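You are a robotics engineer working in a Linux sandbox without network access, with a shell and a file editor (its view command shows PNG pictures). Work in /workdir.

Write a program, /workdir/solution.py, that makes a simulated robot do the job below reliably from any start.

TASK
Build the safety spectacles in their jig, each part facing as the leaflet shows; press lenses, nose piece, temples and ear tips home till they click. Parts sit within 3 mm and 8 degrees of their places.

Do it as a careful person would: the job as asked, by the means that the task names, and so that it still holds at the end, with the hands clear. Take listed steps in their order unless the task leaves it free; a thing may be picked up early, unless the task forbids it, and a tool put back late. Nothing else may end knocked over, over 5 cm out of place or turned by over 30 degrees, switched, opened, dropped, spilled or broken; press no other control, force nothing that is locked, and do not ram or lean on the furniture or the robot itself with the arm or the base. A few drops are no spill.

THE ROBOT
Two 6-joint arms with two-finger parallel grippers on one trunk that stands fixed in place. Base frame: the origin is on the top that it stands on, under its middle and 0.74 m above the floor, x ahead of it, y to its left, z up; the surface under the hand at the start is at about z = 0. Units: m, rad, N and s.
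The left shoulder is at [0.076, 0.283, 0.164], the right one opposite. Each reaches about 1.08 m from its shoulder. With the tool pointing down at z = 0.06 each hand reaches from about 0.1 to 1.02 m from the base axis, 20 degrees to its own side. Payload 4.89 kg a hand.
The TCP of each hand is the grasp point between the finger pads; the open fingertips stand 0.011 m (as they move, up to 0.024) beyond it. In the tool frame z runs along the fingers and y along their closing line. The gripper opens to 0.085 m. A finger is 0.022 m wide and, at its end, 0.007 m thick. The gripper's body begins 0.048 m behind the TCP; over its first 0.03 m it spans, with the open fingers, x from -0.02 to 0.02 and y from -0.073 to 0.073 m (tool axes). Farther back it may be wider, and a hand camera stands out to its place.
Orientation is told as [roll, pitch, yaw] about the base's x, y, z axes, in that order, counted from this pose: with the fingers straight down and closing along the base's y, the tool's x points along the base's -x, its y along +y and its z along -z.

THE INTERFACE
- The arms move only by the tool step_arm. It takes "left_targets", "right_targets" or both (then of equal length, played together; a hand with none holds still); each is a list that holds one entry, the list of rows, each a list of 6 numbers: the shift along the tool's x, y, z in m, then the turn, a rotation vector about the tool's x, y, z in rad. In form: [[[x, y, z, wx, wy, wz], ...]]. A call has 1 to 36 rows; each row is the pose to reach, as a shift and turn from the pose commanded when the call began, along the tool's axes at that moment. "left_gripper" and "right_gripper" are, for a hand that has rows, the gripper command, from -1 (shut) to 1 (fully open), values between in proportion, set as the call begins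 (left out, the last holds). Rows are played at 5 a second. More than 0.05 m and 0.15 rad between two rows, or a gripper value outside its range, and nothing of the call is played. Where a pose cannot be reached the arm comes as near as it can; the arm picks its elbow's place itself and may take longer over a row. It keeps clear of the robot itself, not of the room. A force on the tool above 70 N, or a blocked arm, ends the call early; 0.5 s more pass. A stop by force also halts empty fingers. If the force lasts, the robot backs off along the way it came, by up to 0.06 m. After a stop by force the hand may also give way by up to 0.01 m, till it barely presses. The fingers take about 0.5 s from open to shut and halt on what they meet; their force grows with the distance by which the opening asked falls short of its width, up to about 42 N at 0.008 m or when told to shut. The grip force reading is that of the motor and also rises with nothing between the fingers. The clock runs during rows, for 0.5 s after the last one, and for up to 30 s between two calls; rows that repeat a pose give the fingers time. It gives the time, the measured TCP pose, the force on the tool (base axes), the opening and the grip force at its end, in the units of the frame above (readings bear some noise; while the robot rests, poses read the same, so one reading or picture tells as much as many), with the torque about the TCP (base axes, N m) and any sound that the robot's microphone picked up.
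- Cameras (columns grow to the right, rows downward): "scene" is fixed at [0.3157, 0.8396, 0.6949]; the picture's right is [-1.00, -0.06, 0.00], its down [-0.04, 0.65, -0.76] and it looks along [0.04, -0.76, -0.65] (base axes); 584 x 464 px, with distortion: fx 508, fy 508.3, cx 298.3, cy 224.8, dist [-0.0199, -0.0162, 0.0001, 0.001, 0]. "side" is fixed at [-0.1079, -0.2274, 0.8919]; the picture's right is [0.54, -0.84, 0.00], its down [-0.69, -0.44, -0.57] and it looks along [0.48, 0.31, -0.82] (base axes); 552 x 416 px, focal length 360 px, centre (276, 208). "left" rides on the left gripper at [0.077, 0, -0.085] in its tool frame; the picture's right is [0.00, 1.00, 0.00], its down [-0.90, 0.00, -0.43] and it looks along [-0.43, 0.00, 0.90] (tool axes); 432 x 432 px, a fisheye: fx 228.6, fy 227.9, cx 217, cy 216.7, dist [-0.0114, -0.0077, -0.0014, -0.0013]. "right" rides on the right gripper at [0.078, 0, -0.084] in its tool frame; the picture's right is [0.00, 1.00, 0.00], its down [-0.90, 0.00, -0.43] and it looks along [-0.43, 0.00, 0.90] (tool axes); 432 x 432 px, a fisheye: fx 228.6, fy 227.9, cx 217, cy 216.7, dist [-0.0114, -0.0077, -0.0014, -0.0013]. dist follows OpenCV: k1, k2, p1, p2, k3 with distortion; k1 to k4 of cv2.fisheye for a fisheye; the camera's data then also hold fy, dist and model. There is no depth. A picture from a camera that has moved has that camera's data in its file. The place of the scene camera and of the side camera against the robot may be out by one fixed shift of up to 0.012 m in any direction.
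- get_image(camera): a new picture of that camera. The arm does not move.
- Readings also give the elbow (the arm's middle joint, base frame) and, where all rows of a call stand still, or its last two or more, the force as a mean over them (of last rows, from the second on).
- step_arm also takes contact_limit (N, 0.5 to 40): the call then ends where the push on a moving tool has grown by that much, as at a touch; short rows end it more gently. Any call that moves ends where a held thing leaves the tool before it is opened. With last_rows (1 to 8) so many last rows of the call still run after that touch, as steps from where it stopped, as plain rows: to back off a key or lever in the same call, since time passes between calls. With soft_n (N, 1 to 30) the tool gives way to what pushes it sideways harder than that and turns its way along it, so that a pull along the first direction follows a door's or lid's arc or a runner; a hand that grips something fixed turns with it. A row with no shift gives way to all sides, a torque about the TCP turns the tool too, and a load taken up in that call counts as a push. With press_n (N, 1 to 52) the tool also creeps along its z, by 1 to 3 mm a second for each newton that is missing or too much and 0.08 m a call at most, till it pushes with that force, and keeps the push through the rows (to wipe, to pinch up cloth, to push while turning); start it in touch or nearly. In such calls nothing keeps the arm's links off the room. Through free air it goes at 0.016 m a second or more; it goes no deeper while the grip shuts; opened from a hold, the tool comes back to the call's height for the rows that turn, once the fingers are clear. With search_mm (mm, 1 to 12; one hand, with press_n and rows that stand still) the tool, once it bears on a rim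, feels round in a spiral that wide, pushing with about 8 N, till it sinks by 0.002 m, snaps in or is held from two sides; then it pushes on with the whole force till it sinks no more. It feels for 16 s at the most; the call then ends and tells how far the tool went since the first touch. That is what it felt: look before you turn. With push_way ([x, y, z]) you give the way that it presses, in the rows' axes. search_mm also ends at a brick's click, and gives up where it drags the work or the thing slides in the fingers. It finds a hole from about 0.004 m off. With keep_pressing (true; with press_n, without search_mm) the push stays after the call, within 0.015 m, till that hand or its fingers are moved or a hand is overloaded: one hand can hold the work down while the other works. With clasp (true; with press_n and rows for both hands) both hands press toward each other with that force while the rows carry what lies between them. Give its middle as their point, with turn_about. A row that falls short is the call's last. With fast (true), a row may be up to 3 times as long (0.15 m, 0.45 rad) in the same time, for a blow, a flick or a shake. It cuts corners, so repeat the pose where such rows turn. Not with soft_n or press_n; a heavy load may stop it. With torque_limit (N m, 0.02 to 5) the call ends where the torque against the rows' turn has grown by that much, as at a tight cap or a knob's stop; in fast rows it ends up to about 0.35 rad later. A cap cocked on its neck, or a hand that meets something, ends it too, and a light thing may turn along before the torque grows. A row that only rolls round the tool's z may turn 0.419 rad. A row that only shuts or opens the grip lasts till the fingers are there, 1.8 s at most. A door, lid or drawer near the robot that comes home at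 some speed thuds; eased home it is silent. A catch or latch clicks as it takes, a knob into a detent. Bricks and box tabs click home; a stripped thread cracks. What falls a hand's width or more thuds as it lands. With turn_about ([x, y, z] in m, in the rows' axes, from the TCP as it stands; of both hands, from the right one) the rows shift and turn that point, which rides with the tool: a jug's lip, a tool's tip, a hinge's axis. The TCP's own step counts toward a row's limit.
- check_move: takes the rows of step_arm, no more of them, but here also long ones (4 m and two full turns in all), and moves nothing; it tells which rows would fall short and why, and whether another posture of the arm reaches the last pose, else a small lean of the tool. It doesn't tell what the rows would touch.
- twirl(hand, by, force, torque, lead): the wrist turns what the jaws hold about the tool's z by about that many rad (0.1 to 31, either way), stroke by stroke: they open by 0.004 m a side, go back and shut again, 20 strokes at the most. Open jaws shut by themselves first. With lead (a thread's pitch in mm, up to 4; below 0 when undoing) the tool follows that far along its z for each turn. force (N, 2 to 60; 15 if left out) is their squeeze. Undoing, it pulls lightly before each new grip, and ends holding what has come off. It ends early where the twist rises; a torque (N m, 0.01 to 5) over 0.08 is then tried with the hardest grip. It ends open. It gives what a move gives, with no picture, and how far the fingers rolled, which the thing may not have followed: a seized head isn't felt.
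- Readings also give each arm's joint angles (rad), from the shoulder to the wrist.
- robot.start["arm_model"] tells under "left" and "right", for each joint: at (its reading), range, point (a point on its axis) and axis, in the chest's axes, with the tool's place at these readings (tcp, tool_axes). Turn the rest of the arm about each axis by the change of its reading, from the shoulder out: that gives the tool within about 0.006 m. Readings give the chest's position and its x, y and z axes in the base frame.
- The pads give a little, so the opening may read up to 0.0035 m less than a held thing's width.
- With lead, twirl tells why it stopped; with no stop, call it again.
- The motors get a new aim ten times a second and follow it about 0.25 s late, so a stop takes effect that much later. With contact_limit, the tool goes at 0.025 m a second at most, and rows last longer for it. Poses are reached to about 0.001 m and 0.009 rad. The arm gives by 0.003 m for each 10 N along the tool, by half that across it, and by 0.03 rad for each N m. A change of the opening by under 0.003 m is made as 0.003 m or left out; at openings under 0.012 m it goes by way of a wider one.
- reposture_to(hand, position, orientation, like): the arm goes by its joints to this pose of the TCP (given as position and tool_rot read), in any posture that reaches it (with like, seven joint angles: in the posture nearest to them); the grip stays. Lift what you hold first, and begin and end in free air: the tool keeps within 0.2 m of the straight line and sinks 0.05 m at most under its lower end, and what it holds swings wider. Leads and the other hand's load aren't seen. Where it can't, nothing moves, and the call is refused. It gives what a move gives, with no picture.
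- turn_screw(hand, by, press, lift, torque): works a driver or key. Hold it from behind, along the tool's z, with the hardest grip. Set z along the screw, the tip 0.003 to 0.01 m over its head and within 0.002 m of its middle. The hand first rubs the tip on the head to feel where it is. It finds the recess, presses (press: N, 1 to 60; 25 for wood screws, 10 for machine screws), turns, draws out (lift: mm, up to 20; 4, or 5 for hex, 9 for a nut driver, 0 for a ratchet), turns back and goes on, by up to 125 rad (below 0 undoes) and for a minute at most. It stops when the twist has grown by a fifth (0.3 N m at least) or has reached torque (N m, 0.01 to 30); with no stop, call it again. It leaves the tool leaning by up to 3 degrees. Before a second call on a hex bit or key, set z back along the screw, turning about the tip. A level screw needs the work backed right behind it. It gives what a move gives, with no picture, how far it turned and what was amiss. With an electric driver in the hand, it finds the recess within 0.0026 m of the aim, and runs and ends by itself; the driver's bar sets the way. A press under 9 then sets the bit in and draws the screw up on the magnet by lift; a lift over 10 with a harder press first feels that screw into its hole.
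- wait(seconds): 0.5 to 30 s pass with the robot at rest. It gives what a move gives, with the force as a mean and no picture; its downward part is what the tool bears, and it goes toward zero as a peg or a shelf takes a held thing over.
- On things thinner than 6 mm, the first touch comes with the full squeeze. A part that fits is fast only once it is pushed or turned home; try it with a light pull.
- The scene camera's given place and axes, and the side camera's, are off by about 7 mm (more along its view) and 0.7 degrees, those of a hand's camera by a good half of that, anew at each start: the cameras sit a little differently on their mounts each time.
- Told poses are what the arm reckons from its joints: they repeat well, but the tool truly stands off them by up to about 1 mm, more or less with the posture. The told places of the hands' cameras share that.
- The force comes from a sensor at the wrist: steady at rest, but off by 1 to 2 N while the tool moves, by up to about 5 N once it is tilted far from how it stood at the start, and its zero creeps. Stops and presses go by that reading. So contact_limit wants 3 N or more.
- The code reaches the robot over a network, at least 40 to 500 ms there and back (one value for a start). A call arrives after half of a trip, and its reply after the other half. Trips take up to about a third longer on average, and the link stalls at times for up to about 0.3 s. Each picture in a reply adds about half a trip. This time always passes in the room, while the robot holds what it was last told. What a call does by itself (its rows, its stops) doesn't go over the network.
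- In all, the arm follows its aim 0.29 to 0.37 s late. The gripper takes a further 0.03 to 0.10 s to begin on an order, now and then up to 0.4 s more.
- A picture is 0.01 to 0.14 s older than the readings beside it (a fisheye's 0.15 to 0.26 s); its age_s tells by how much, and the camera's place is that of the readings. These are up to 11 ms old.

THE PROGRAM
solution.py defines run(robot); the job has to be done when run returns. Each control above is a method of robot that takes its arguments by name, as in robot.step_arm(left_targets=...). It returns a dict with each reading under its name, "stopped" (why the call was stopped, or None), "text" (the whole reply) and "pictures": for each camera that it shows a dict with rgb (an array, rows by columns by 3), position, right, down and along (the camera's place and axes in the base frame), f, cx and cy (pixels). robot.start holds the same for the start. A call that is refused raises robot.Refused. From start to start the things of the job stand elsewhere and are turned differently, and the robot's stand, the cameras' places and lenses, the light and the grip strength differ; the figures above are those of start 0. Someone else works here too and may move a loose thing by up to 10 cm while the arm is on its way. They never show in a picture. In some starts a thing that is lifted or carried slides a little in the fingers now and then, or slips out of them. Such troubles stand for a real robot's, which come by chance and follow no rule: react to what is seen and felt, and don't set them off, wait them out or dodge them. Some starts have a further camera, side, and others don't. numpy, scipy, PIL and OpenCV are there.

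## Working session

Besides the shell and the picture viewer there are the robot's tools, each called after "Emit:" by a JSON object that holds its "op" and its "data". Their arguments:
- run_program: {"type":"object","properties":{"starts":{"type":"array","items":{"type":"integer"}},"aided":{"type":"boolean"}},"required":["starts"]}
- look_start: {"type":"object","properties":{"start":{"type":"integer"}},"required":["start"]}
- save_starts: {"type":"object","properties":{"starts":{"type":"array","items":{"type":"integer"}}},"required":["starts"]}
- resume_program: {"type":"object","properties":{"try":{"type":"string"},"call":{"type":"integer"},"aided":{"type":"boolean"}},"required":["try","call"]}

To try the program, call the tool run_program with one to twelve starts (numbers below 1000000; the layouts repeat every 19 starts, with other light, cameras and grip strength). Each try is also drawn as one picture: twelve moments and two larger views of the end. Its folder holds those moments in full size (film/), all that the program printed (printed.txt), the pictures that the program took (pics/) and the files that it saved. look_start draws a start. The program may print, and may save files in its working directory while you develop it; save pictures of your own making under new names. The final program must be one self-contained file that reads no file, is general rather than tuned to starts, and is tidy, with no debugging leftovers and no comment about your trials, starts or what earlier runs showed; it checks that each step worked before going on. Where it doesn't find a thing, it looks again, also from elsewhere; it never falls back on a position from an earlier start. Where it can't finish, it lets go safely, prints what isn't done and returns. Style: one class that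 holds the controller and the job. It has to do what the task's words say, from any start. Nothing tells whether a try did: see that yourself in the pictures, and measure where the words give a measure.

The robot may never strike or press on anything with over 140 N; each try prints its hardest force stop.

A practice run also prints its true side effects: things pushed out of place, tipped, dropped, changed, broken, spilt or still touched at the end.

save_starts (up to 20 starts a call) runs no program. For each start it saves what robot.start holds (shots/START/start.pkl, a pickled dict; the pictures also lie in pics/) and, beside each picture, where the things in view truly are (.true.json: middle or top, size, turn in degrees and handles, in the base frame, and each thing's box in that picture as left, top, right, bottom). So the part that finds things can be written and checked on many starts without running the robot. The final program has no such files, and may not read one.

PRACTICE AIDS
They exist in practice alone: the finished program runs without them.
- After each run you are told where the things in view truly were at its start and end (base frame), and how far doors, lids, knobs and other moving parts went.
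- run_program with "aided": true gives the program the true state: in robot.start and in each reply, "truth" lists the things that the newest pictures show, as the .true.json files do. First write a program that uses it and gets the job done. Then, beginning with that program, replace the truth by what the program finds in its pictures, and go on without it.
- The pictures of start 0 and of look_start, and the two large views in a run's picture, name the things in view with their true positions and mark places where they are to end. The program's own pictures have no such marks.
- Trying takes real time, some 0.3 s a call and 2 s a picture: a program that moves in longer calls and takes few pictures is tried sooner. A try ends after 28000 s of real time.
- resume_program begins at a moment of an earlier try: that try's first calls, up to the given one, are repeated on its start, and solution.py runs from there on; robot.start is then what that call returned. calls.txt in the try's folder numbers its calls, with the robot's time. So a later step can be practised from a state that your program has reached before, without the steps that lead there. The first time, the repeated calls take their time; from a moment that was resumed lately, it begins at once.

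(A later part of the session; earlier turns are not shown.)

```bash
cd /workdir; cat src/00_head.py src/10_geometry.py src/15_shapes.py src/20_arm.py
```

```text
"""Builds the safety spectacles in their jig."""
import collections
import functools
import itertools
import re
from types import SimpleNamespace

import cv2
import numpy as np
from numpy.linalg import norm
from scipy import ndimage
from scipy.spatial import ConvexHull
from scipy.spatial.distance import cdist
from scipy.spatial.transform import Rotation

MM = 0.001


# ---------------------------------------------------------------- poses

def pose(place=(0.0, 0.0, 0.0), axes=None):
    """A 4 x 4 pose from a place and a rotation matrix."""
    T = np.eye(4)
    T[:3, 3] = place
    if axes is not None:
        T[:3, :3] = axes
    return T


def shift(x=0.0, y=0.0, z=0.0):
    return pose((x, y, z))


def turn(axis, degrees):
    return pose(axes=Rotation.from_euler(axis, degrees, degrees=True).as_matrix())


def twist(step):
    """The pose of a shift and a rotation vector, given as six numbers."""
    return pose(step[:3], cv2.Rodrigues(np.array(step[3:], float))[0])


def untwist(T):
    return np.concatenate([T[:3, 3], Rotation.from_matrix(T[:3, :3]).as_rotvec()])


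def nudge(T, step):
    """T shifted, and turned about its own origin, along the outer axes."""
    return pose(T[:3, 3] + step[:3], twist(step)[:3, :3] @ T[:3, :3])


def between(A, B):
    """The six numbers that nudge A onto B."""
    return untwist(pose(B[:3, 3] - A[:3, 3], B[:3, :3] @ A[:3, :3].T))


def inverse(T):
    return pose(-T[:3, :3].T @ T[:3, 3], T[:3, :3].T)


def apply(T, points):
    return np.asarray(points) @ T[:3, :3].T + T[:3, 3]


def gap(A, B):
    """Distance in m and angle in degrees between two poses."""
    step = between(A, B)
    return norm(step[:3]), np.degrees(norm(step[3:]))


def tilt(T):
    """Degrees between a pose's z axis and the vertical."""
    return np.degrees(np.arccos(np.clip(T[2, 2], -1, 1)))


def heading(T):
    return np.degrees(np.arctan2(T[1, 0], T[0, 0]))


# ---------------------------------------------------------------- the things, as convex pieces
# All share the frame's axes: x along the frame, y toward its brow, z up. Sizes are given in mm.

def block(x0, x1, y0, y1, z0, z1):
    return np.array(list(itertools.product((x0, x1), (y0, y1), (z0, z1)))) * MM


def oval(half_x, half_y, z, fullness):
    angle = (np.arange(32) + 0.5) * np.pi / 16
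    x, y = (np.sign(v) * np.abs(v) ** 0.8 for v in (np.cos(angle), np.sin(angle)))
    radius = (np.abs(x) ** fullness + np.abs(y) ** fullness) ** (-1 / fullness)
    return np.column_stack([half_x * radius * x, half_y * radius * y, np.full(32, z)]) * MM


def section(half_x, y0, y1, z0, z1, bevel=0.0):
    """A cut through a rod, from its edge at (y0, z0) to that at (y1, z1)."""
    corners = ((bevel, 0), (0, 0.15), (0, 0.85), (bevel, 1)) if bevel else ((0, 0), (0, 1))
    return MM * np.array([(side * (half_x - cut), y0 + (y1 - y0) * at, z0 + (z1 - z0) * at)
                          for side in (-1, 1) for cut, at in corners])


def rod(*sections):
    return [np.concatenate(pair) for pair in zip(sections, sections[1:])]


def frame_shape():
    pieces = [block(-8.5, 8.5, 2.8, 15.2, 0, 5.6)]
    rim = np.stack([oval(27.8, 20.55, 0, 3.47), oval(27.8, 20.55, 5.0, 3.47),
                    oval(23.0, 15.55, 1.5, 3.65), oval(23.0, 15.55, 0, 3.65)], axis=1)
    for side in (-1, 1):
        pieces += [np.concatenate([rim[k], rim[k - 1]]) + [side * 0.033, 0, 0] for k in range(32)]
        pieces += [block(side * 61.5, side * 71.5, 1, 17, 0, 7.5), block(side * 58, side * 63, 1, 14.2, 0, 5)]
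    return pieces


def nose_wing(side):
    return np.concatenate([block(side * 2.4, side * 6.2, -5, -5, 0.2, 9.6),
                           block(side * 6.3, side * 9.5, -21.7, -21.7, 0.3, 10.0)])


SHIELD_WING = ((-7.6, 0), (-30.7, 0), (-28.7, 15.7), (-19.5, 30.3), (-10.1, 34.7), (-7.6, 34.0))
SHAPES = {
    "frame": frame_shape(),
    "lens": [np.concatenate([oval(24.1, 16.7, 0, 3.7), oval(24.35, 16.9, 7.4, 3.7)])],
    "nose piece": [block(-5.9, 5.9, -5, 5, 0, 9.6), block(-1.9, 1.9, -2.9, 2.9, -4.9, 0),
                   nose_wing(-1), nose_wing(1)],
    "temple": rod(section(2.3, -5.5, 5.5, 0, 0), section(2.2, -5.4, 5.5, 30, 30),
                  section(1.85, -0.5, 5.5, 88, 88), section(1.85, -0.4, 5.5, 115, 115)),
    "side shield": [block(-4.55, 4.55, -7.7, 7.7, 0, 24),
                    MM * np.array([(x, y, z) for x in (-1.15, 1.15) for y, z in SHIELD_WING])],
    "ear tip": rod(section(4.5, -6, 6, 0, 0, 1.5), section(4.5, -6, 6, 15, 15, 1.5),
                   section(4.1, -7.2, 2.6, 22.9, 25.9, 1.5), section(4.1, -13.9, -6.5, 33.7, 38.7, 1.5),
                   section(3.3, -18.7, -12.8, 42, 43, 1.5)),
    "holder": [block(-85, 85, -70, 70, 0, 12)] + [
        piece for y in (-34, 38) for piece in (block(-66, -54, y - 9, y + 9, 12, 30),
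                                               block(-2, 2, y - 5, y + 5, 12, 30))],
    "lens rest": [block(-85, 85, -70, 70, 0, 12), block(-61, -29, 16, 46, 12, 21),
                  block(29, 61, 16, 46, 12, 21)],
    "jig": [block(-99, 99, -44, 44, 0, 8), block(-81, 81, -32, 32, 8, 26), block(-79, 79, -26, 26, 26, 31)],
}
SHAPES["leaflet"] = [block(-210, 210, 0, 40, 0, 298)]
SOCKETS = {kind: [shift(x, y, 0.012) for y in (-0.034, 0.038)] for kind, x in (("temple", -0.06), ("ear tip", 0.06))}
PATIENCE = 14
JIG_HEIGHT = 0.026
# How the frame can lie in the jig: flat, or with an end or a side riding on a stop.
RIDES = [np.eye(4)] + [ride for side in (-1, 1) for ride in (shift(0.004 * side, 0, 0.0022) @ turn("y", -1.9 * side),
                                                             shift(0, 0.003 * side, 0.0022) @ turn("x", 6 * side))]
TABLE = ((-0.02, -0.58), (0.66, 0.66))
COLOURS = {"frame": "blue", "lens": "amber", "nose piece": "orange", "temple": "striped",
           "side shield": "smoke", "ear tip": "orange", "holder": "solid", "lens rest": "solid"}
# How cool the mat, cream, bare metal and grey look at the mat's brightness and for each step brighter,
# and which of them the pieces of the fixtures show.
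COOLNESS = ((-0.025, 0.03), (-0.135, 0.15), (0.0, 0.04), (0.04, 0.025))
SURFACES = {"jig": (2, 2, 1), "holder": (1, 1, 1, 1, 1), "lens rest": (3, 3, 3)}
# How each part can rest, the way in which it is built in coming first.
ON_A_SIDE = [np.eye(4), turn("y", 90), turn("y", -90)]
RESTS = {"lens": [np.eye(4), turn("x", 180), turn("x", 90), turn("x", -90)],
         "nose piece": [turn("x", 15), turn("x", 180), turn("x", -90),
                        turn("y", 90) @ turn("z", -8), turn("y", -90) @ turn("z", 8), np.eye(4)],
         "temple": ON_A_SIDE, "side shield": ON_A_SIDE, "ear tip": ON_A_SIDE}
# Coarser stand-ins, for keeping clear of things.
BULK = dict(SHAPES, frame=[block(-61, 61, -20.5, 20.5, 0, 5.5), block(-71.5, -61.5, 1, 17, 0, 7.5),
                           block(61.5, 71.5, 1, 17, 0, 7.5)],
            lens=[block(-24.3, 24.3, -11, 11, 0, 7.5), block(-21.5, 21.5, -15, 15, 0, 7.5),
                  block(-16, 16, -16.9, 16.9, 0, 7.5)])
# Where the pads may grip: closing axis, spot, width, ideal depth of the spot behind the fingertips,
# and whether the part can be built in from that grip.
HOLDS = {"lens": [("y", (0, 0, 5.5), 33.8, 3, True), ("x", (0, 0, 5.5), 48.7, 3, True)],
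         "nose piece": [("x", (0, 2.5, 7), 11.8, 2.5, True), ("y", (0, -8, 5), 26.7, 3, False),
                        ("x", (0, -19, 5), 19, 4, False)],
         "temple": [("x", (0, 2.5, 85), 3.8, 15, True), ("y", (0, 2.5, 100), 5.9, 3, True),
                    ("y", (0, 0, 17), 10.9, 3, False), ("y", (0, 1, 58), 9, 3, False)],
         "side shield": [("x", (0, 0, 14), 9.1, 5, True), ("x", (0, -20, 13), 2.3, 5, True),
                         ("y", (0, 0, 15), 15.4, 3, False), ("z", (0, 3, 12), 24, 3, False)],
         "ear tip": [("x", (0, 0, 12), 9, 5, True), ("y", (0, 0, 8), 12, 3, True),
                     ("x", (0, -6, 30), 8.2, 3, False)]}
CLOSING = {"x": turn("z", 90), "y": np.eye(4), "z": turn("x", 90)}
# How far over the table the fingertips stop by a part that lies on it: just over it, or over a shield's wing.
FLOORS = {"side shield": (0.0007, 0.0061)}
# The leaflet's steps in their order: the part and its seat in the frame's axes.
STEPS = [(kind, shift(side * x * MM, y * MM, z * MM)) for kind, x, y, z in (
    ("lens", 33, 0, 1.5), ("nose piece", 0, 9, 5.6), ("temple", 66.5, 9, 7.5),
    ("side shield", 66.5, 9, 7.5), ("ear tip", 66.5, 11.6, 108.6)) for side in ((-1, 1) if x else (0,))]
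# The height above its seat at which a part meets the rim, and that at which it waits to be pressed.
RIM = {"lens": 0.004, "nose piece": 0.005, "temple": 0.0065, "side shield": 0.115, "ear tip": 0.014}
CATCH = {"lens": 0.001, "nose piece": 0.001, "temple": 0.0012, "side shield": 0.0, "ear tip": 0.0102}
INSIDE = {"lens": 0.0033, "nose piece": 0.0044, "temple": 0.0037, "side shield": 0.106, "ear tip": 0.0126}
# Where to try for the mouth of a seat, in mm across and along the pads' closing line.
PECKS = ((0, 0), (1.4, 0), (-1.4, 0), (0, 1.2), (0, -1.2), (0, 0), (2.8, 0), (-2.8, 0),
         (1.4, 1.2), (-1.4, -1.2), (1.4, -1.2), (-1.4, 1.2), (4.2, 0), (-4.2, 0), (0, 2.4), (0, -2.4),
         (5.6, 0), (-5.6, 0))
APPROACH = {"lens": 0.03, "nose piece": 0.035, "temple": 0.07, "side shield": 0.045, "ear tip": 0.05}
# How far a part can slide down between the pads and still be held.
SAG = {"lens": 0.0, "nose piece": 0.0, "temple": 0.025, "side shield": 0.0, "ear tip": 0.0}
TALLEST = {"lens": 0.08, "nose piece": 0.08, "temple": 0.16, "side shield": 0.19, "ear tip": 0.2}
STANDING = ("lens", "nose piece", "side shield")
AKIN = {"amber": ("amber",), "orange": ("orange", "striped"), "striped": ("striped", "blue", "orange"),
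        "smoke": ("smoke",)}


# ---------------------------------------------------------------- arm and hand

HANDS = ("left", "right")
OTHER = {"left": "right", "right": "left"}
DOWN = pose(axes=np.diag([-1.0, 1.0, -1.0]))
WIDEST = 0.085
SPARE = 0.007
CAMERA = np.array([0.0775, 0.0, -0.0845])


def hand_pose(place, yaw=0.0, lean=0.0):
    """A tool pose with the fingers down; a positive lean lowers the camera's side."""
    return pose(place) @ turn("z", yaw) @ turn("y", -lean) @ DOWN


def finger_reach(opening):
    """How far the fingertips stand beyond the TCP: they swing on an arc as they shut."""
    return np.sqrt(0.05715 ** 2 - (opening / 2 - 0.0053) ** 2) - 0.0328


def arm_build(model, chest):
    """The lengths and joint ranges of an arm, from the robot's description of it."""
    point, axis = np.array(model["point"]), np.array(model["axis"])
    side = np.sign(axis[0][2])
    across = side * axis[1]
    tool_z = np.array(model["tool_axes"])[2]
    wrist = point[6] + tool_z * ((point[5] - point[6]) @ tool_z)
    return SimpleNamespace(
        base=point[0] + chest, side=side, ranges=np.array(model["range"])[[0, 1, 3, 4, 5, 6]],
        upper=norm(np.cross(point[3] - point[1], across)), fore=norm(np.cross(point[4] - point[3], across)),
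        shoulder=(point[1] - point[0]) @ across, offset=(point[5] - point[0]) @ across,
        wrist=norm(wrist - point[5]), hand=norm(model["tcp"] - wrist))


def wrist_axes(arm, place, tool_z):
    """The wrist's place, the arm's bearing, its sideways axis and the middle wrist axis."""
    wrist = place - arm.hand * tool_z
    x, y = (wrist - arm.base)[:2]
    bearing = np.arctan2(y, x) - arm.side * np.arcsin(min(1.0, arm.offset / np.hypot(x, y)))
    across = np.array([-np.sin(bearing), np.cos(bearing), 0.0])
    middle = np.cross(tool_z, across)
    return wrist, bearing, across, middle / (norm(middle) + 1e-9)


def posture(arm, T):
    """The elbow-up posture at a tool pose: joints, their room to the limits, links as capsules."""
    tool_z = T[:3, 2]
    wrist, bearing, across, middle = wrist_axes(arm, T[:3, 3], tool_z)
    ahead, inward = np.array([across[1], -across[0], 0.0]), arm.side * across
    knuckle = wrist - arm.wrist * middle
    out, up = (knuckle - arm.base) @ ahead, (knuckle - arm.base)[2]
    bend = np.arccos(np.clip((out ** 2 + up ** 2 - arm.upper ** 2 - arm.fore ** 2)
                             / (2 * arm.upper * arm.fore), -1, 1))
    lift = np.arctan2(out, up) - np.arctan2(arm.fore * np.sin(bend), arm.upper + arm.fore * np.cos(bend))
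    joints = np.array([
        arm.side * bearing, lift, bend, lift + bend + np.arctan2(middle[2], middle @ ahead),
        np.arccos(np.clip(tool_z @ inward, -1, 1)), np.arctan2(T[:3, 1] @ middle, -T[:3, 0] @ middle)])
    room = min((joints - arm.ranges[:, 0]).min(), (arm.ranges[:, 1] - joints).min(),
               bend - 0.35, np.sin(joints[4]) - 0.3, 4 * ((wrist - arm.base) @ ahead - 0.08))
    elbow = arm.base + arm.upper * (np.sin(lift) * ahead + [0.0, 0.0, np.cos(lift)])
    forearm_end = knuckle - arm.offset * inward
    links = [(arm.base * [1, 1, 0], arm.base, 0.07),
             (arm.base, arm.base + (arm.shoulder + 0.02) * inward, 0.064),
             (arm.base + arm.shoulder * inward, elbow + arm.shoulder * inward, 0.052),
             (elbow, elbow + (arm.shoulder + 0.02) * inward, 0.064),
             (elbow, forearm_end, 0.044),
             (forearm_end - 0.025 * inward, knuckle, 0.044),
             (knuckle - 0.025 * middle, wrist, 0.044),
             (wrist - 0.025 * tool_z, T[:3, 3] - 0.105 * tool_z, 0.044)]
    return SimpleNamespace(joints=joints, room=room, links=links)


def straight(A, B, stride=0.045):
    """Poses from A to B, a row apart, the last being B."""
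    step = between(A, B)
    count = max(1, int(np.ceil(max(norm(step[:3]) / stride, norm(step[3:]) / 0.14))))
    return [nudge(A, step * k / count) for k in range(1, count + 1)]


def swing(arm, A, B):
    """Like straight, but the hand turns the way round that its last joint allows."""
    rolls = [posture(arm, T).joints[5] for T in (A, B)]
    count = max(len(straight(A, B)), int(abs(rolls[1] - rolls[0]) / 0.14))
    while True:
        way = [A]
        for share in np.arange(1, count + 1) / count:
            blend = A + share * (B - A)
            tool_z = blend[:3, 2] / norm(blend[:3, 2])
            middle = wrist_axes(arm, blend[:3, 3], tool_z)[3]
            unrolled = pose(blend[:3, 3], np.array([-middle, np.cross(middle, tool_z), tool_z]).T)
            way.append(unrolled @ turn("z", np.degrees(rolls[0] + share * (rolls[1] - rolls[0]))))
        rows = [T for before, after in zip(way, way[1:]) for T in straight(before, after)]
        if len(rows) == count or count > 60:
            return rows
        count += 1 + count // 8


def filled(x, y, z, step, radius):
    """Balls (x, y, z, radius) that fill a box given by its three ranges in mm."""
    axes = [np.linspace(low + radius, high - radius, int(np.ceil((high - low - 2 * radius) / step)) + 1)
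            for low, high in (x, y, z)]
    return np.array([(*place, radius) for place in itertools.product(*axes)]) * MM


# A finger, measured from the middle of its tip's inner edge, and what stays still on the hand.
FINGER = np.concatenate([filled((-11, 11), (0, 7), (-10, 0), 3, 0.5),
                         filled((-11, 11), (0, 7), (-38, -8), 4, 3.4),
                         filled((-8, 8), (5, 13.5), (-40, -6), 4, 4),
                         filled((-14, 14), (0, 32), (-58, -39), 7, 7)])
PALM = np.concatenate([filled((-20, 20), (-44, 44), (-105, -49), 12, 12),
                       filled((-16, 16), (-70, 70), (-78, -52), 12, 12),
                       filled((-57, -25), (-18, 18), (-122, -82), 10, 7),
                       filled((67, 102), (-19, 19), (-119, -82), 9, 9),
                       filled((36, 76), (-10, 10), (-128, -102), 10, 9)])


@functools.lru_cache(maxsize=500)
def finger_balls(opening):
    """Balls that fill both fingers at an opening, in the tool's axes."""
    finger = FINGER + [0, opening / 2, finger_reach(opening), 0]
    knuckle = np.linspace([0, opening / 2 + 0.022, finger_reach(opening) - 0.05, 0.017],
                          [0, 0.057, -0.066, 0.017], 5)
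    half = np.concatenate([finger, knuckle])
    return np.concatenate([half, half * [1, -1, 1, 1]])


def finger_blocks(opening):
    """The two fingers' ends as blocks, a little wider than they are."""
    half, tip = opening / 2 / MM + 0.3, finger_reach(opening) / MM
    return [block(-12, 12, side * half, side * (half + thick), tip - 45, tip - short)
            for side in (-1, 1) for thick, short in ((7.5, -0.7), (14, 5))]


def hand_balls(opening):
    return np.concatenate([finger_balls(opening), PALM])


def link_balls(links):
    return np.concatenate([np.linspace([*a, r], [*b, r], int(norm(b - a) / 0.025) + 2) for a, b, r in links])


def specks(points):
    """Points as balls of no size."""
    return np.pad(points, ((0, 0), (0, 1)))


def carry(T, balls):
    return np.column_stack([apply(T, balls[:, :3]), balls[:, 3]])


def solids(T, shape):
    """The boxes round a shape's pieces at the pose T, each as its pose and half sizes."""
    return [(T @ pose((piece.min(0) + piece.max(0)) / 2), (piece.max(0) - piece.min(0)) / 2) for piece in shape]


def packed(boxes):
    """Boxes as arrays: poses, half sizes and half extents along the base's axes."""
    poses, half = (np.array(column) for column in zip(*boxes))
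    return poses, half, (np.abs(poses[:, :3, :3]) @ half[..., None])[..., 0]


def clearance(balls, pack):
    """The least distance between balls and packed boxes, up to 0.04; below zero where they overlap."""
    poses, half, extent = pack
    low, high = (balls[:, :3] - balls[:, 3:]).min(0) - 0.04, (balls[:, :3] + balls[:, 3:]).max(0) + 0.04
    near = ((poses[:, :3, 3] + extent > low) & (poses[:, :3, 3] - extent < high)).all(1)
    out = np.abs((balls[:, :3] - poses[near, None, :3, 3]) @ poses[near, :3, :3]) - half[near, None]
    return (norm(np.maximum(out, 0), axis=2) + np.minimum(out.max(2), 0) - balls[:, 3]).min(initial=0.04)


def apart(some, others):
    """The least distance between two sets of balls, up to 0.07."""
    low, high = some[:, :3].min(0) - 0.12, some[:, :3].max(0) + 0.12
    others = others[((others[:, :3] + others[:, 3:] > low) & (others[:, :3] - others[:, 3:] < high)).all(1)]
    return ((cdist(some[:, :3], others[:, :3]) - some[:, 3:]).min(0) - others[:, 3]).min(initial=0.07)


POLE = solids(shift(-0.005, 0, 0.1) @ turn("y", -12), [block(-18, 18, -18, 18, 0, 700)])
POLE_PACK = packed(POLE)
TRUNK = POLE + solids(np.eye(4), [block(-44, 44, -44, 44, 0, 75), block(-100, 70, -28, 28, 75, 104)])
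TRUNK_BALLS = link_balls([(np.array(a), np.array(b), radius) for a, b, radius in (
    ((0, 0, 0), (0, 0, 0.04), 0.05), ((-0.07, 0, 0.085), (0.045, 0, 0.085), 0.033),
    ((0, 0, 0.1), (-0.13, 0, 0.7), 0.022))])
PARKED = {"left": hand_pose((0.47, 0.4, 0.42)), "right": hand_pose((0.47, -0.4, 0.42))}
# Raised and turned inward, an arm has its shoulder out of the way of what lies by its foot.
TUCKED = {"left": hand_pose((0.3, 0.1, 0.55)), "right": hand_pose((0.3, -0.1, 0.55))}


# ---------------------------------------------------------------- grips

@functools.cache
def skin(kind):
    """Points spread over and through a part."""
    pieces = []
    for piece in SHAPES[kind]:
        corners = piece[::3] if len(piece) > 16 else piece
        steps = int(np.ptp(piece, axis=0).max() / 0.002) + 2
        pieces.append(np.linspace(corners[:, None], corners[None], steps).reshape(-1, 3))
    points = np.concatenate(pieces)
    return points[np.unique(np.rint(points / 0.0015), axis=0, return_index=True)[1]]


def fingertip_poses(kind, axis, spot, ideal):
    """Poses of the fingertips round a spot on a part, and the way up for those that stand just over the table."""
    for angle, side in itertools.product(range(-180, 180, 15), (0, -3, 3, -5.5, 5.5, -8, 8)):
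        aimed = pose(np.array(spot) * MM) @ CLOSING[axis] @ hand_pose((0, 0, 0), 0, angle) @ shift(side * MM)
        for depth in {ideal, 1.5, 3, 0.5 * ideal + 3}:
            yield angle, aimed @ shift(z=depth * MM), np.zeros(3)
        for rest, floor in itertools.product(RESTS[kind][kind not in STANDING:], FLOORS.get(kind, (0.0007,))):
            up = rest[2, :3]
            if abs(up @ aimed[:3, 1]) < 0.2 and up @ aimed[:3, 2] < -0.4:
                corner = (apply(aimed, [(-0.011, 0, 0), (0.011, 0, 0)]) @ up).min()
                yield angle, shift(*up * ((skin(kind) @ up).min() + floor - corner)) @ aimed, up


@functools.cache
def grips(kind):
    """The ways to hold a part, each with the tool's pose in the part's axes, the width and a cost."""
    points, found = skin(kind), []
    for rank, (axis, spot, width, ideal, builds) in enumerate(HOLDS[kind]):
        for angle, tips, up in fingertip_poses(kind, axis, spot, ideal):
            x, y, z = apply(inverse(tips), points).T
            held, firm = (y[(np.abs(x) < 0.011 - edge) & (z < -edge) & (z > -0.06)] for edge in (0, 0.0014))
            if len(firm) and all(abs(np.ptp(some) - width * MM) < 0.0016 for some in (held, firm)):
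                tool = tips @ shift(0, (held.min() + held.max()) / 2, -finger_reach(np.ptp(held)))
                side, _, behind = apply(inverse(tips), np.array(spot) * MM) / MM
                cost = 0.5 * rank + abs(behind + ideal) / ideal + (side / 8) ** 2 + 2 * (1 - len(firm) / len(held)) ** 2
                found.append(SimpleNamespace(tool=tool, width=round(np.ptp(held), 4), builds=builds, cost=cost,
                                             group=(rank, angle), up=up))
    return found


def roomy(kind, T, options, pack):
    """Those of the grips whose fingers have room round a part at T, shut and a little open."""
    steepest = 65 if kind in STANDING else 95
    return [grip for grip in options if 180 - tilt(T @ grip.tool) < steepest and all(
        clearance(carry(T @ grip.tool, finger_balls(grip.width + spare)), pack) > 0.0006 for spare in (0, SPARE))]


def wide_enough(kind, T, grip, spare):
    """An opening at which the fingers pass straight up and down by a part at T."""
    opening, up = grip.width + spare, (T @ grip.tool)[2, :3]
    x, y, z = (apply(inverse(grip.tool), skin(kind)) - np.arange(0, 0.05, 0.004)[:, None, None] * up).T
    met = (np.abs(x) < 0.011) & (np.abs(y) > opening / 2 - 0.001) & (z < finger_reach(opening))
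    return min(grip.width + 5 * SPARE, WIDEST) if met.any() else opening


def pushers(points, step, lean):
    """Tool poses from which the shut fingers push a part's points along a step, by their foot or their middle."""
    way, middle = step / norm(step), points.mean(0)
    across = np.cross(way, (0, 0, 1))
    for level, aside, yaw in itertools.product((max(points[:, 2].min(), 0) + 0.0015, middle[2]),
                                               (0, 0.005, -0.005), (90, -90, 0, 180)):
        tip = (*(middle + aside * across)[:2], level + 0.011 * np.sin(np.radians(abs(lean))))
        T = hand_pose(tip, np.degrees(np.arctan2(way[1], way[0])) + yaw, lean) @ shift(z=-finger_reach(0.0))
        balls = carry(T, finger_balls(0.0))
        balls = balls[balls[:, 2] - balls[:, 3] < points[:, 2].max() + 0.004]
        rear = (points[np.abs((points - tip) @ across) < 0.016] @ way).min()
        yield shift(*way * (rear - 0.003 - (balls[:, :3] @ way + balls[:, 3]).max(initial=way @ tip))) @ T


def stroke(start, step):
    """The poses of a tool that comes in along its fingers to start, makes a step and leaves along them."""
    way = [shift(*share * step) @ start for share in (0, 0.35, 0.7, 1)]
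    return [way[0] @ shift(z=-back) for back in (0.04, 0.02)] + way + [way[-1] @ shift(z=-0.04)]


def centred(tool, planned, width):
    """A tool's pose in a part's axes, once the closing pads have squared the part up between them."""
    T, pad = inverse(tool), shift(z=finger_reach(width) - 0.004)
    square = twist([0, 0, 0, *np.cross((T @ planned)[:3, 1], (0, 1, 0))])
    T = pad @ square @ inverse(pad) @ T
    return inverse(shift(y=-(T @ planned @ pad)[1, 3]) @ T)
```

```bash
cd /workdir; sed -n 1,330p src/30_vision.py
```

```text
# ---------------------------------------------------------------- pictures

def ramp(value, zero, one):
    return np.clip((value - zero) / (one - zero), 0, 1).astype(np.float32)


def colour_maps(rgb):
    """How well each pixel fits each colour of the job, with the green mat as the reference."""
    red, green, blue = np.log(cv2.GaussianBlur(rgb, (0, 0), 0.5) + 4).transpose(2, 0, 1)
    mat = (green - red > 0.4) & (green - blue > 0.05) & (green > 3.5)
    level = np.median(green)
    if mat.sum() > 2000:
        level = np.median(green[mat])
        red = red - np.clip(np.median((red - green)[mat]) + 0.68, -0.08, 0.08)
        blue = blue - np.clip(np.median((blue - green)[mat]) + 0.18, -0.08, 0.08)
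    redder, greener = red - green - 0.45 * (green - blue), green - (red + blue) / 2
    maps = {"blue": ramp(blue - np.maximum(red, green), 0.12, 0.32),
            "orange": ramp(red - green, 0.15, 0.38) * ramp(redder, -0.15, 0.0),
            "amber": ramp(green - blue, 0.4, 0.8) * ramp(red - green, -0.15, 0.0) * ramp(redder, 0.1, -0.05),
            "solid": np.maximum(ramp(greener, 0.33, 0.2), ramp(red - green, -0.4, -0.25)),
            "cool": cv2.medianBlur(cv2.GaussianBlur(1.3 * blue - 0.3 * red - green, (0, 0), 0.6), 3),
            "green": cv2.GaussianBlur(greener, (0, 0), 0.6), "light": green - level}
    maps["deep amber"] = maps["amber"] * ramp(green - blue, 0.6, 1.6)
    maps["striped"] = np.minimum(maps["blue"] + maps["orange"], 1)
    # In shadow a thin blue rod is only a dark line, and in glare it is pale.
    line = cv2.morphologyEx(maps["light"], cv2.MORPH_BLACKHAT, np.ones((7, 7), np.uint8))
    pale = ramp(maps["cool"], 0.04, 0.2)
    maps["faint"] = np.maximum(maps["striped"], 0.55 * np.maximum(ramp(line, 0.25, 0.6), pale))
    return {name: image.astype(np.float16) for name, image in maps.items()}


def pixels(view, points):
    """Where points, given in a hand camera's own axes, show in its fisheye picture."""
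    radius = np.hypot(points[..., 0], points[..., 1]) + 1e-12
    angle = np.arctan2(radius, points[..., 2])
    a2, k = np.minimum(angle * angle, 1.7), view.dist
    bent = angle * (1 + a2 * (k[0] + a2 * (k[1] + a2 * (k[2] + a2 * k[3]))))
    return points[..., :2] * (bent / radius)[..., None] * view.focal + view.centre


def sample(image, uv):
    """The image's values at the pixels uv; zero outside it."""
    flat = uv.reshape(-1, 2).astype(np.float32)
    grid = np.concatenate([flat, np.zeros((256 - len(flat) % 256, 2), np.float32)])
    values = cv2.remap(np.asarray(image, np.float32), grid.reshape(-1, 256, 2), None, cv2.INTER_LINEAR)
    return values.reshape(len(grid), -1)[:len(flat)].reshape(uv.shape[:-1] + image.shape[2:])


def outline(view, shape, T, spacing=2.0):
    """Points on the outline of a shape whose pose in the camera's axes is T.

    Gives for each point the two corners it lies between, its share of the way, and the outward
    direction in the picture.
    """
    corners = apply(T, np.concatenate(shape))
    sight = corners.mean(0) / norm(corners.mean(0))
    right = np.cross([0.0, 1.0, 0.0], sight)
    right /= norm(right)
    depth = np.maximum(corners @ sight, 0.35 * norm(corners, axis=1))
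    fine = 2.0
    flat = corners @ np.array([right, np.cross(sight, right)]).T / depth[:, None]
    flat = ((flat - flat.min(0)) * view.focal[0] * fine + 8).astype(np.float32)
    filled = np.zeros(flat.max(0).astype(int)[::-1] + 9, np.uint8)
    first, second, count = [], [], 0
    for piece in shape:
        hull = cv2.convexHull(flat[count:count + len(piece)], returnPoints=False)[:, 0] + count
        cv2.fillConvexPoly(filled, (flat[hull] * 16).astype(np.int32), 1, shift=4)
        first.append(hull)
        second.append(np.roll(hull, -1))
        count += len(piece)
    first, second = np.concatenate(first), np.concatenate(second)
    sides = flat[second] - flat[first]
    lengths = norm(sides, axis=1) + 1e-9
    ends = np.cumsum(lengths)
    at = np.arange(0.5 * spacing * fine, ends[-1] - 1e-3, spacing * fine)
    side = np.searchsorted(ends, at)
    share = (1 - (ends[side] - at) / lengths[side])[:, None]
    first, second = first[side], second[side]
    outward = sides[side][:, ::-1] * [1, -1] / lengths[side, None]
    beyond = np.rint(flat[first] + share * sides[side] + 1.5 * fine * outward).astype(int)
    free = filled[beyond[:, 1], beyond[:, 0]] == 0
    first, second, share = first[free], second[free], share[free]
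    way = corners[second] - corners[first]
    points = corners[first] + share * way
    tangent = pixels(view, points + 1e-3 * way) - pixels(view, points)
    return first, second, share, tangent[:, ::-1] * [1, -1] / (norm(tangent, axis=1)[:, None] + 1e-15)


def find_edges(view, likeness, uv, outward, reach):
    """How far along outward from uv a coloured area ends, in pixels, and how clearly (0 to 1)."""
    steps = np.arange(-reach - 3, reach + 3.01, 0.5)
    line = uv[:, None] + steps[None, :, None] * outward[:, None]
    total = np.cumsum(sample(likeness, line), axis=1)
    middle = np.arange(6, len(steps) - 6)
    drop = (total[:, middle - 1] - total[:, middle - 6] - total[:, middle + 5] + total[:, middle]) / 5
    best = np.argmax(drop * (1 - 0.4 * (steps[middle] / reach) ** 2), axis=1)
    offset, clear = steps[middle][best], drop[np.arange(len(uv)), best]
    near = np.arange(-2.25, 2.3, 0.5)
    for _ in range(2):
        line = uv[:, None] + (offset[:, None] + near)[..., None] * outward[:, None]
        colour = sample(view.rgb, line)
        inner, outer = colour[:, :2].mean(1), colour[:, -2:].mean(1)
        contrast = ((inner - outer) ** 2).sum(1)
        cover = ((colour - outer[:, None]) * (inner - outer)[:, None]).sum(2) / (contrast[:, None] + 1e-6)
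        offset = offset + np.clip(0.5 * cover[:, 1:-1].sum(1) - 2.0, -1, 1) * contrast / (contrast + 60)
    seen = sample(view.open, line).min(1) > 0.99
    return offset, np.clip(2.5 * clear - 0.4, 0, 1) * contrast / (contrast + 100) * seen, seen


def hidden(eye, points, boxes):
    """Which of the points have one of the boxes between them and the eye."""
    behind = np.zeros(len(points), bool)
    if not boxes or not len(points):
        return behind
    poses, half, extent = packed(boxes)
    low, high = np.minimum(points.min(0), eye), np.maximum(points.max(0), eye)
    near = ((poses[:, :3, 3] + extent > low) & (poses[:, :3, 3] - extent < high)).all(1)
    way = (points - eye).T.astype(np.float32)
    short = 1 - 0.002 / norm(way, axis=0)
    for T, size in zip(poses[near], half[near]):
        start, pace = (eye - T[:3, 3]) @ T[:3, :3], 1 / (T[:3, :3].T.astype(np.float32) @ way + 1e-9)
        middle, span = -start.astype(np.float32)[:, None] * pace, size.astype(np.float32)[:, None] * np.abs(pace)
        enter, leave = (middle - span).max(0), (middle + span).min(0)
        behind |= (enter < leave) & (leave > 0) & (enter < short)
    return behind


def freedom(T, spread, about=None):
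    """The ways in which the pose T may be off, a column each.

    The spread is three mm and three degrees, along and round the axes of the pose about.
    """
    about = pose(T[:3, 3]) if about is None else about
    axes = about[:3, :3]
    ways = np.block([[axes, np.cross(axes.T, T[:3, 3] - about[:3, 3]).T], [np.zeros((3, 3)), axes]])
    return ways * np.concatenate([np.array(spread[:3]) * MM, np.radians(spread[3:])])


def edge_terms(view, camera, shape, colour, T, boxes, reach):
    """For each visible point of an outline: how it moves with the thing and with the camera,
    how far off the edge in the picture is, and how clear that edge is."""
    local = inverse(camera) @ T
    facing = local[:3, 2] @ local[:3, 3] / norm(local[:3, 3])
    if colour == "amber" and abs(facing) > 0.75:
        # Seen at a glancing angle, the wall of a lens is pale: only its nearer face shows.
        shape, colour = [np.split(shape[0], 2)[int(facing < 0)] * (0.983, 0.976, 1)], "deep amber"
    corners = np.concatenate(shape)
    first, second, share, outward = outline(view, shape, local)
    points = apply(local, corners[first] + share * (corners[second] - corners[first]))
    uv, placed = pixels(view, points), apply(camera, points)
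    offset, weight, seen = find_edges(view, view.maps["faint" if colour == "striped" else colour], uv, outward, reach)
    seen &= ~hidden(camera[:3, 3], placed, boxes)
    slope = np.column_stack([((pixels(view, points + step) - uv) * outward).sum(1) / 1e-5
                             for step in 1e-5 * np.eye(3)])
    outer = slope @ camera[:3, :3].T
    return np.column_stack([outer, np.cross(placed - T[:3, 3], outer), -slope, -np.cross(points, slope),
                            offset, weight])[seen]


def fit(shape, colour, T, views, ways, boxes=(), reaches=(6, 4, 2, 2), mount_spread=0.0):
    """Moves a shape in the given ways till its outline lies on the colour's edges in all views.

    With mount_spread, the camera's seat on the hand is found as well. The support is the share of
    the visible outline that has an edge under it, and count the number of its points.
    """
    start, moved = T, np.zeros(12)
    ways = np.block([[ways, np.zeros((6, 6))], [np.zeros((6, 6)), np.eye(6) * mount_spread]])
    for reach in reaches:
        mount = twist((ways @ moved)[6:])
        terms = np.concatenate([edge_terms(view, view.camera @ mount, shape, colour, T, boxes, reach)
                                for view in views])
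        slopes, offset, clear = terms[:, :12] @ ways, terms[:, 12], terms[:, 13]
        step = np.zeros(12)
        for scale in (0.6, 0.4, 0.25, 0.25, 0.25):
            weight = clear / (1 + ((slopes @ step - offset) / (scale * reach)) ** 2)
            normal = slopes.T @ (slopes * weight[:, None]) + np.eye(12)
            step = np.linalg.solve(normal, slopes.T @ (weight * offset) - moved)
        moved = moved + step
        T = nudge(start, (ways @ moved)[:6])
    support = (np.minimum(2 * clear, 1) * ramp(np.abs(slopes @ step - offset), 1.5, 0.5)).sum()
    return SimpleNamespace(pose=T, mount=twist((ways @ moved)[6:]), count=len(terms),
                           support=support / max(len(terms), 12))


def project(view, points):
    return pixels(view, apply(inverse(view.camera), points))


def sight_lines(view, uv):
    """The directions, in the camera's own axes, in which the pixels uv look."""
    flat = (uv - view.centre) / view.focal
    bent = norm(flat, axis=-1, keepdims=True) + 1e-12
    angle, k = bent, view.dist
    for _ in range(3):
        angle = bent / (1 + sum(k[n] * angle ** (2 * n + 2) for n in range(4)))
    return np.concatenate([flat / bent * np.sin(angle), np.cos(angle)], axis=-1)


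def silhouette(view, shape, T):
    """The pixels that a shape covers."""
    image = np.zeros(view.open.shape, np.uint8)
    local = inverse(view.camera) @ T
    for piece in shape:
        points = apply(local, piece)
        if np.ptp(piece, axis=0).max() > 0.08:
            points = np.linspace(points[:, None], points[None], 9).reshape(-1, 3)
            points = points[points[:, 2] > 0.3 * norm(points, axis=1)]
            if len(points) < 3:
                continue
        cv2.fillConvexPoly(image, cv2.convexHull(np.rint(pixels(view, points) * 16).astype(np.int32)), 1, shift=4)
    return image


def lattice(low, high, step):
    axes = (np.arange(a, b + 1e-9, step).astype(np.float32) for a, b in zip(low, high))
    return np.stack(np.meshgrid(*axes, indexing="ij", copy=False), -1)


def votes(views, colour, points, boxes=(), radius=0.0005):
    """The mean fit of a colour within a radius of points, over the views that show them, and their number."""
    total = 0
    for view in views:
        width = 1 + int(np.ceil(2 * radius * view.focal[0] / view.camera[2, 3]))
        image = cv2.dilate(view.maps[colour] * view.open, np.ones((width, width), np.uint8))
        vote = sample(np.dstack([image * view.open, view.open]), project(view, points))
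        total = total + (vote * ~hidden(view.camera[:3, 3], points, boxes)[:, None] if boxes else vote)
    return total[..., 0] / (total[..., 1] + 1e-6), total[..., 1]


def match_flat(views, colour, height, patches, yaws, taken=()):
    """The best place on the table for a pattern of (x0, x1, y0, y1 in mm, weight) patches."""
    step = 0.003
    points = lattice((*TABLE[0], height), (*TABLE[1], height), step)[:, :, 0]
    share, count = votes(views, colour, points, radius=0)
    field = ((2 * share - 1) * np.minimum(count, 1)).astype(np.float32)
    for T, half in taken:
        field[(np.abs(apply(inverse(T), points))[..., :2] < half[:2] + 0.004).all(-1)] = -0.3
    size = np.ceil(max(np.hypot(*np.abs(patch[:4]).reshape(2, 2).max(1)) for patch in patches) * MM / step) * step
    around = lattice((-size, -size, 0), (size, size, 0), step)[:, :, 0]
    best = (-np.inf, None)
    for yaw in yaws:
        x, y = np.moveaxis(apply(turn("z", -yaw), around)[..., :2] / MM, -1, 0)
        pattern = np.zeros(x.shape, np.float32)
        for x0, x1, y0, y1, weight in patches:
            pattern[(x0 <= x) & (x <= x1) & (y0 <= y) & (y <= y1)] = weight
        score = cv2.filter2D(field, -1, pattern / np.abs(pattern).sum(), borderType=cv2.BORDER_CONSTANT)
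        if score.max() > best[0]:
            best = score.max(), pose(points.reshape(-1, 3)[score.argmax()] * [1, 1, 0]) @ turn("z", yaw)
    return best


def make_view(picture, balls):
    """A picture with its camera's data; balls fill the robot as it stood."""
    left, _, right = np.linalg.svd(np.array([picture[axis] for axis in ("right", "down", "along")], float).T)
    return SimpleNamespace(
        rgb=picture["rgb"], maps=colour_maps(np.asarray(picture["rgb"], np.float32)), balls=balls,
        told=pose(picture["position"], left @ right),
        focal=np.array([picture["f"], picture["fy"]]), centre=np.array([picture["cx"], picture["cy"]]),
        dist=np.array(picture["dist"]))


def seat_view(view, mount):
    """Gives a view its true place and marks the pixels that the robot leaves open."""
    view.camera = view.told @ mount
    mask = np.zeros(view.rgb.shape[:2], np.uint8)
    cv2.circle(mask, tuple(np.rint(view.centre).astype(int)), int(1.02 * view.focal[0]), 1, -1)
    centres = apply(inverse(view.camera), view.balls[:, :3])
    distance, radius = norm(centres, axis=1), view.balls[:, 3]
    shown = (distance > radius + 0.02) & (centres[:, 2] > 0.2 * distance)
    sizes = 1.1 * view.focal[0] * np.arcsin(radius[shown] / distance[shown]) + 1.5
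    for (u, v), size in zip(16 * pixels(view, centres[shown]), 16 * sizes):
        cv2.circle(mask, (int(u), int(v)), int(size), 0, -1, shift=4)
    view.open = mask.astype(np.float32)
    return view


def in_jig(T):
    """The frame's pose T, laid level at the jig's height."""
    return shift(T[0, 3], T[1, 3], JIG_HEIGHT) @ turn("z", heading(T))


def find_frame(views):
    """The frame's pose: of the places that look like it, that whose outline fits the most views."""
    rims = [(-80, 80, -30, 30, -0.3), (-71, 71, -21, 21, 1), (-55, -11, -14, 14, -0.5), (11, 55, -14, 14, -0.5),
            (-7, 7, -21, 1, -0.5), (-72, -62, -21, 0, -0.5), (62, 72, -21, 0, -0.5)]
    taken, fits = [], []
    for _ in range(3):
        rough = in_jig(match_flat(views, "blue", 0.03, rims, range(-180, 180, 6), taken)[1])
        taken += solids(rough, BULK["frame"][:1])
        fits += [fit(SHAPES["frame"], "blue", T, views, freedom(T, (20, 20, 10, 0, 0, 5)), (), (8, 5, 3))
                 for T in (rough, rough @ turn("z", 180))]
    return in_jig(max(fits, key=lambda found: found.support * found.count).pose)


def find_leaflet(views):
    edge = [(-240, 240, -18, 30, -1), (-210, 210, 0, 30, 1)]
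    return match_flat(views, "solid", 0.0, edge, range(-130, -49, 3))[1] @ turn("x", -27)


def find_plate(views, taken):
    """A score and a pose for a plate with mat all round it; glare may widen it a little."""
    plate = [(-104, 104, -89, 89, -1.5), (-91, 91, -76, 76, 0), (-85, 85, -70, 70, 1)]
    return match_flat(views, "solid", 0.011, plate, range(0, 180, 4), taken)


def cover(view, things, margin):
    """The pixels that things cover, and those up to margin pixels from them."""
    image = np.zeros(view.open.shape, np.uint8)
    for thing in things:
        image |= silhouette(view, SHAPES[thing.kind], thing.pose)
    return grown(image, margin)


def grown(image, margin):
    return cv2.dilate(image, np.ones((2 * margin + 1,) * 2, np.uint8))


def shade_view(view, plates):
    """Adds the colour of the smoked shields: cooler than whatever surface lies behind them, and not bright."""
    cool, green, light = (view.maps[name].astype(np.float32) for name in ("cool", "green", "light"))
    behind = np.zeros(cool.shape, np.uint8)
    for plate in sorted(plates, key=lambda plate: -norm((plate.pose - view.camera)[:3, 3])):
        for piece, surface in zip(SHAPES[plate.kind], SURFACES[plate.kind]):
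            behind[silhouette(view, [piece], plate.pose) > 0] = surface
    excess = np.ones_like(cool)
    for surface, (usual, slope) in enumerate(COOLNESS):
        over, own = cool - usual - slope * light, (behind == surface).astype(np.uint8)
        if (own * view.open).sum() > 1500:
```

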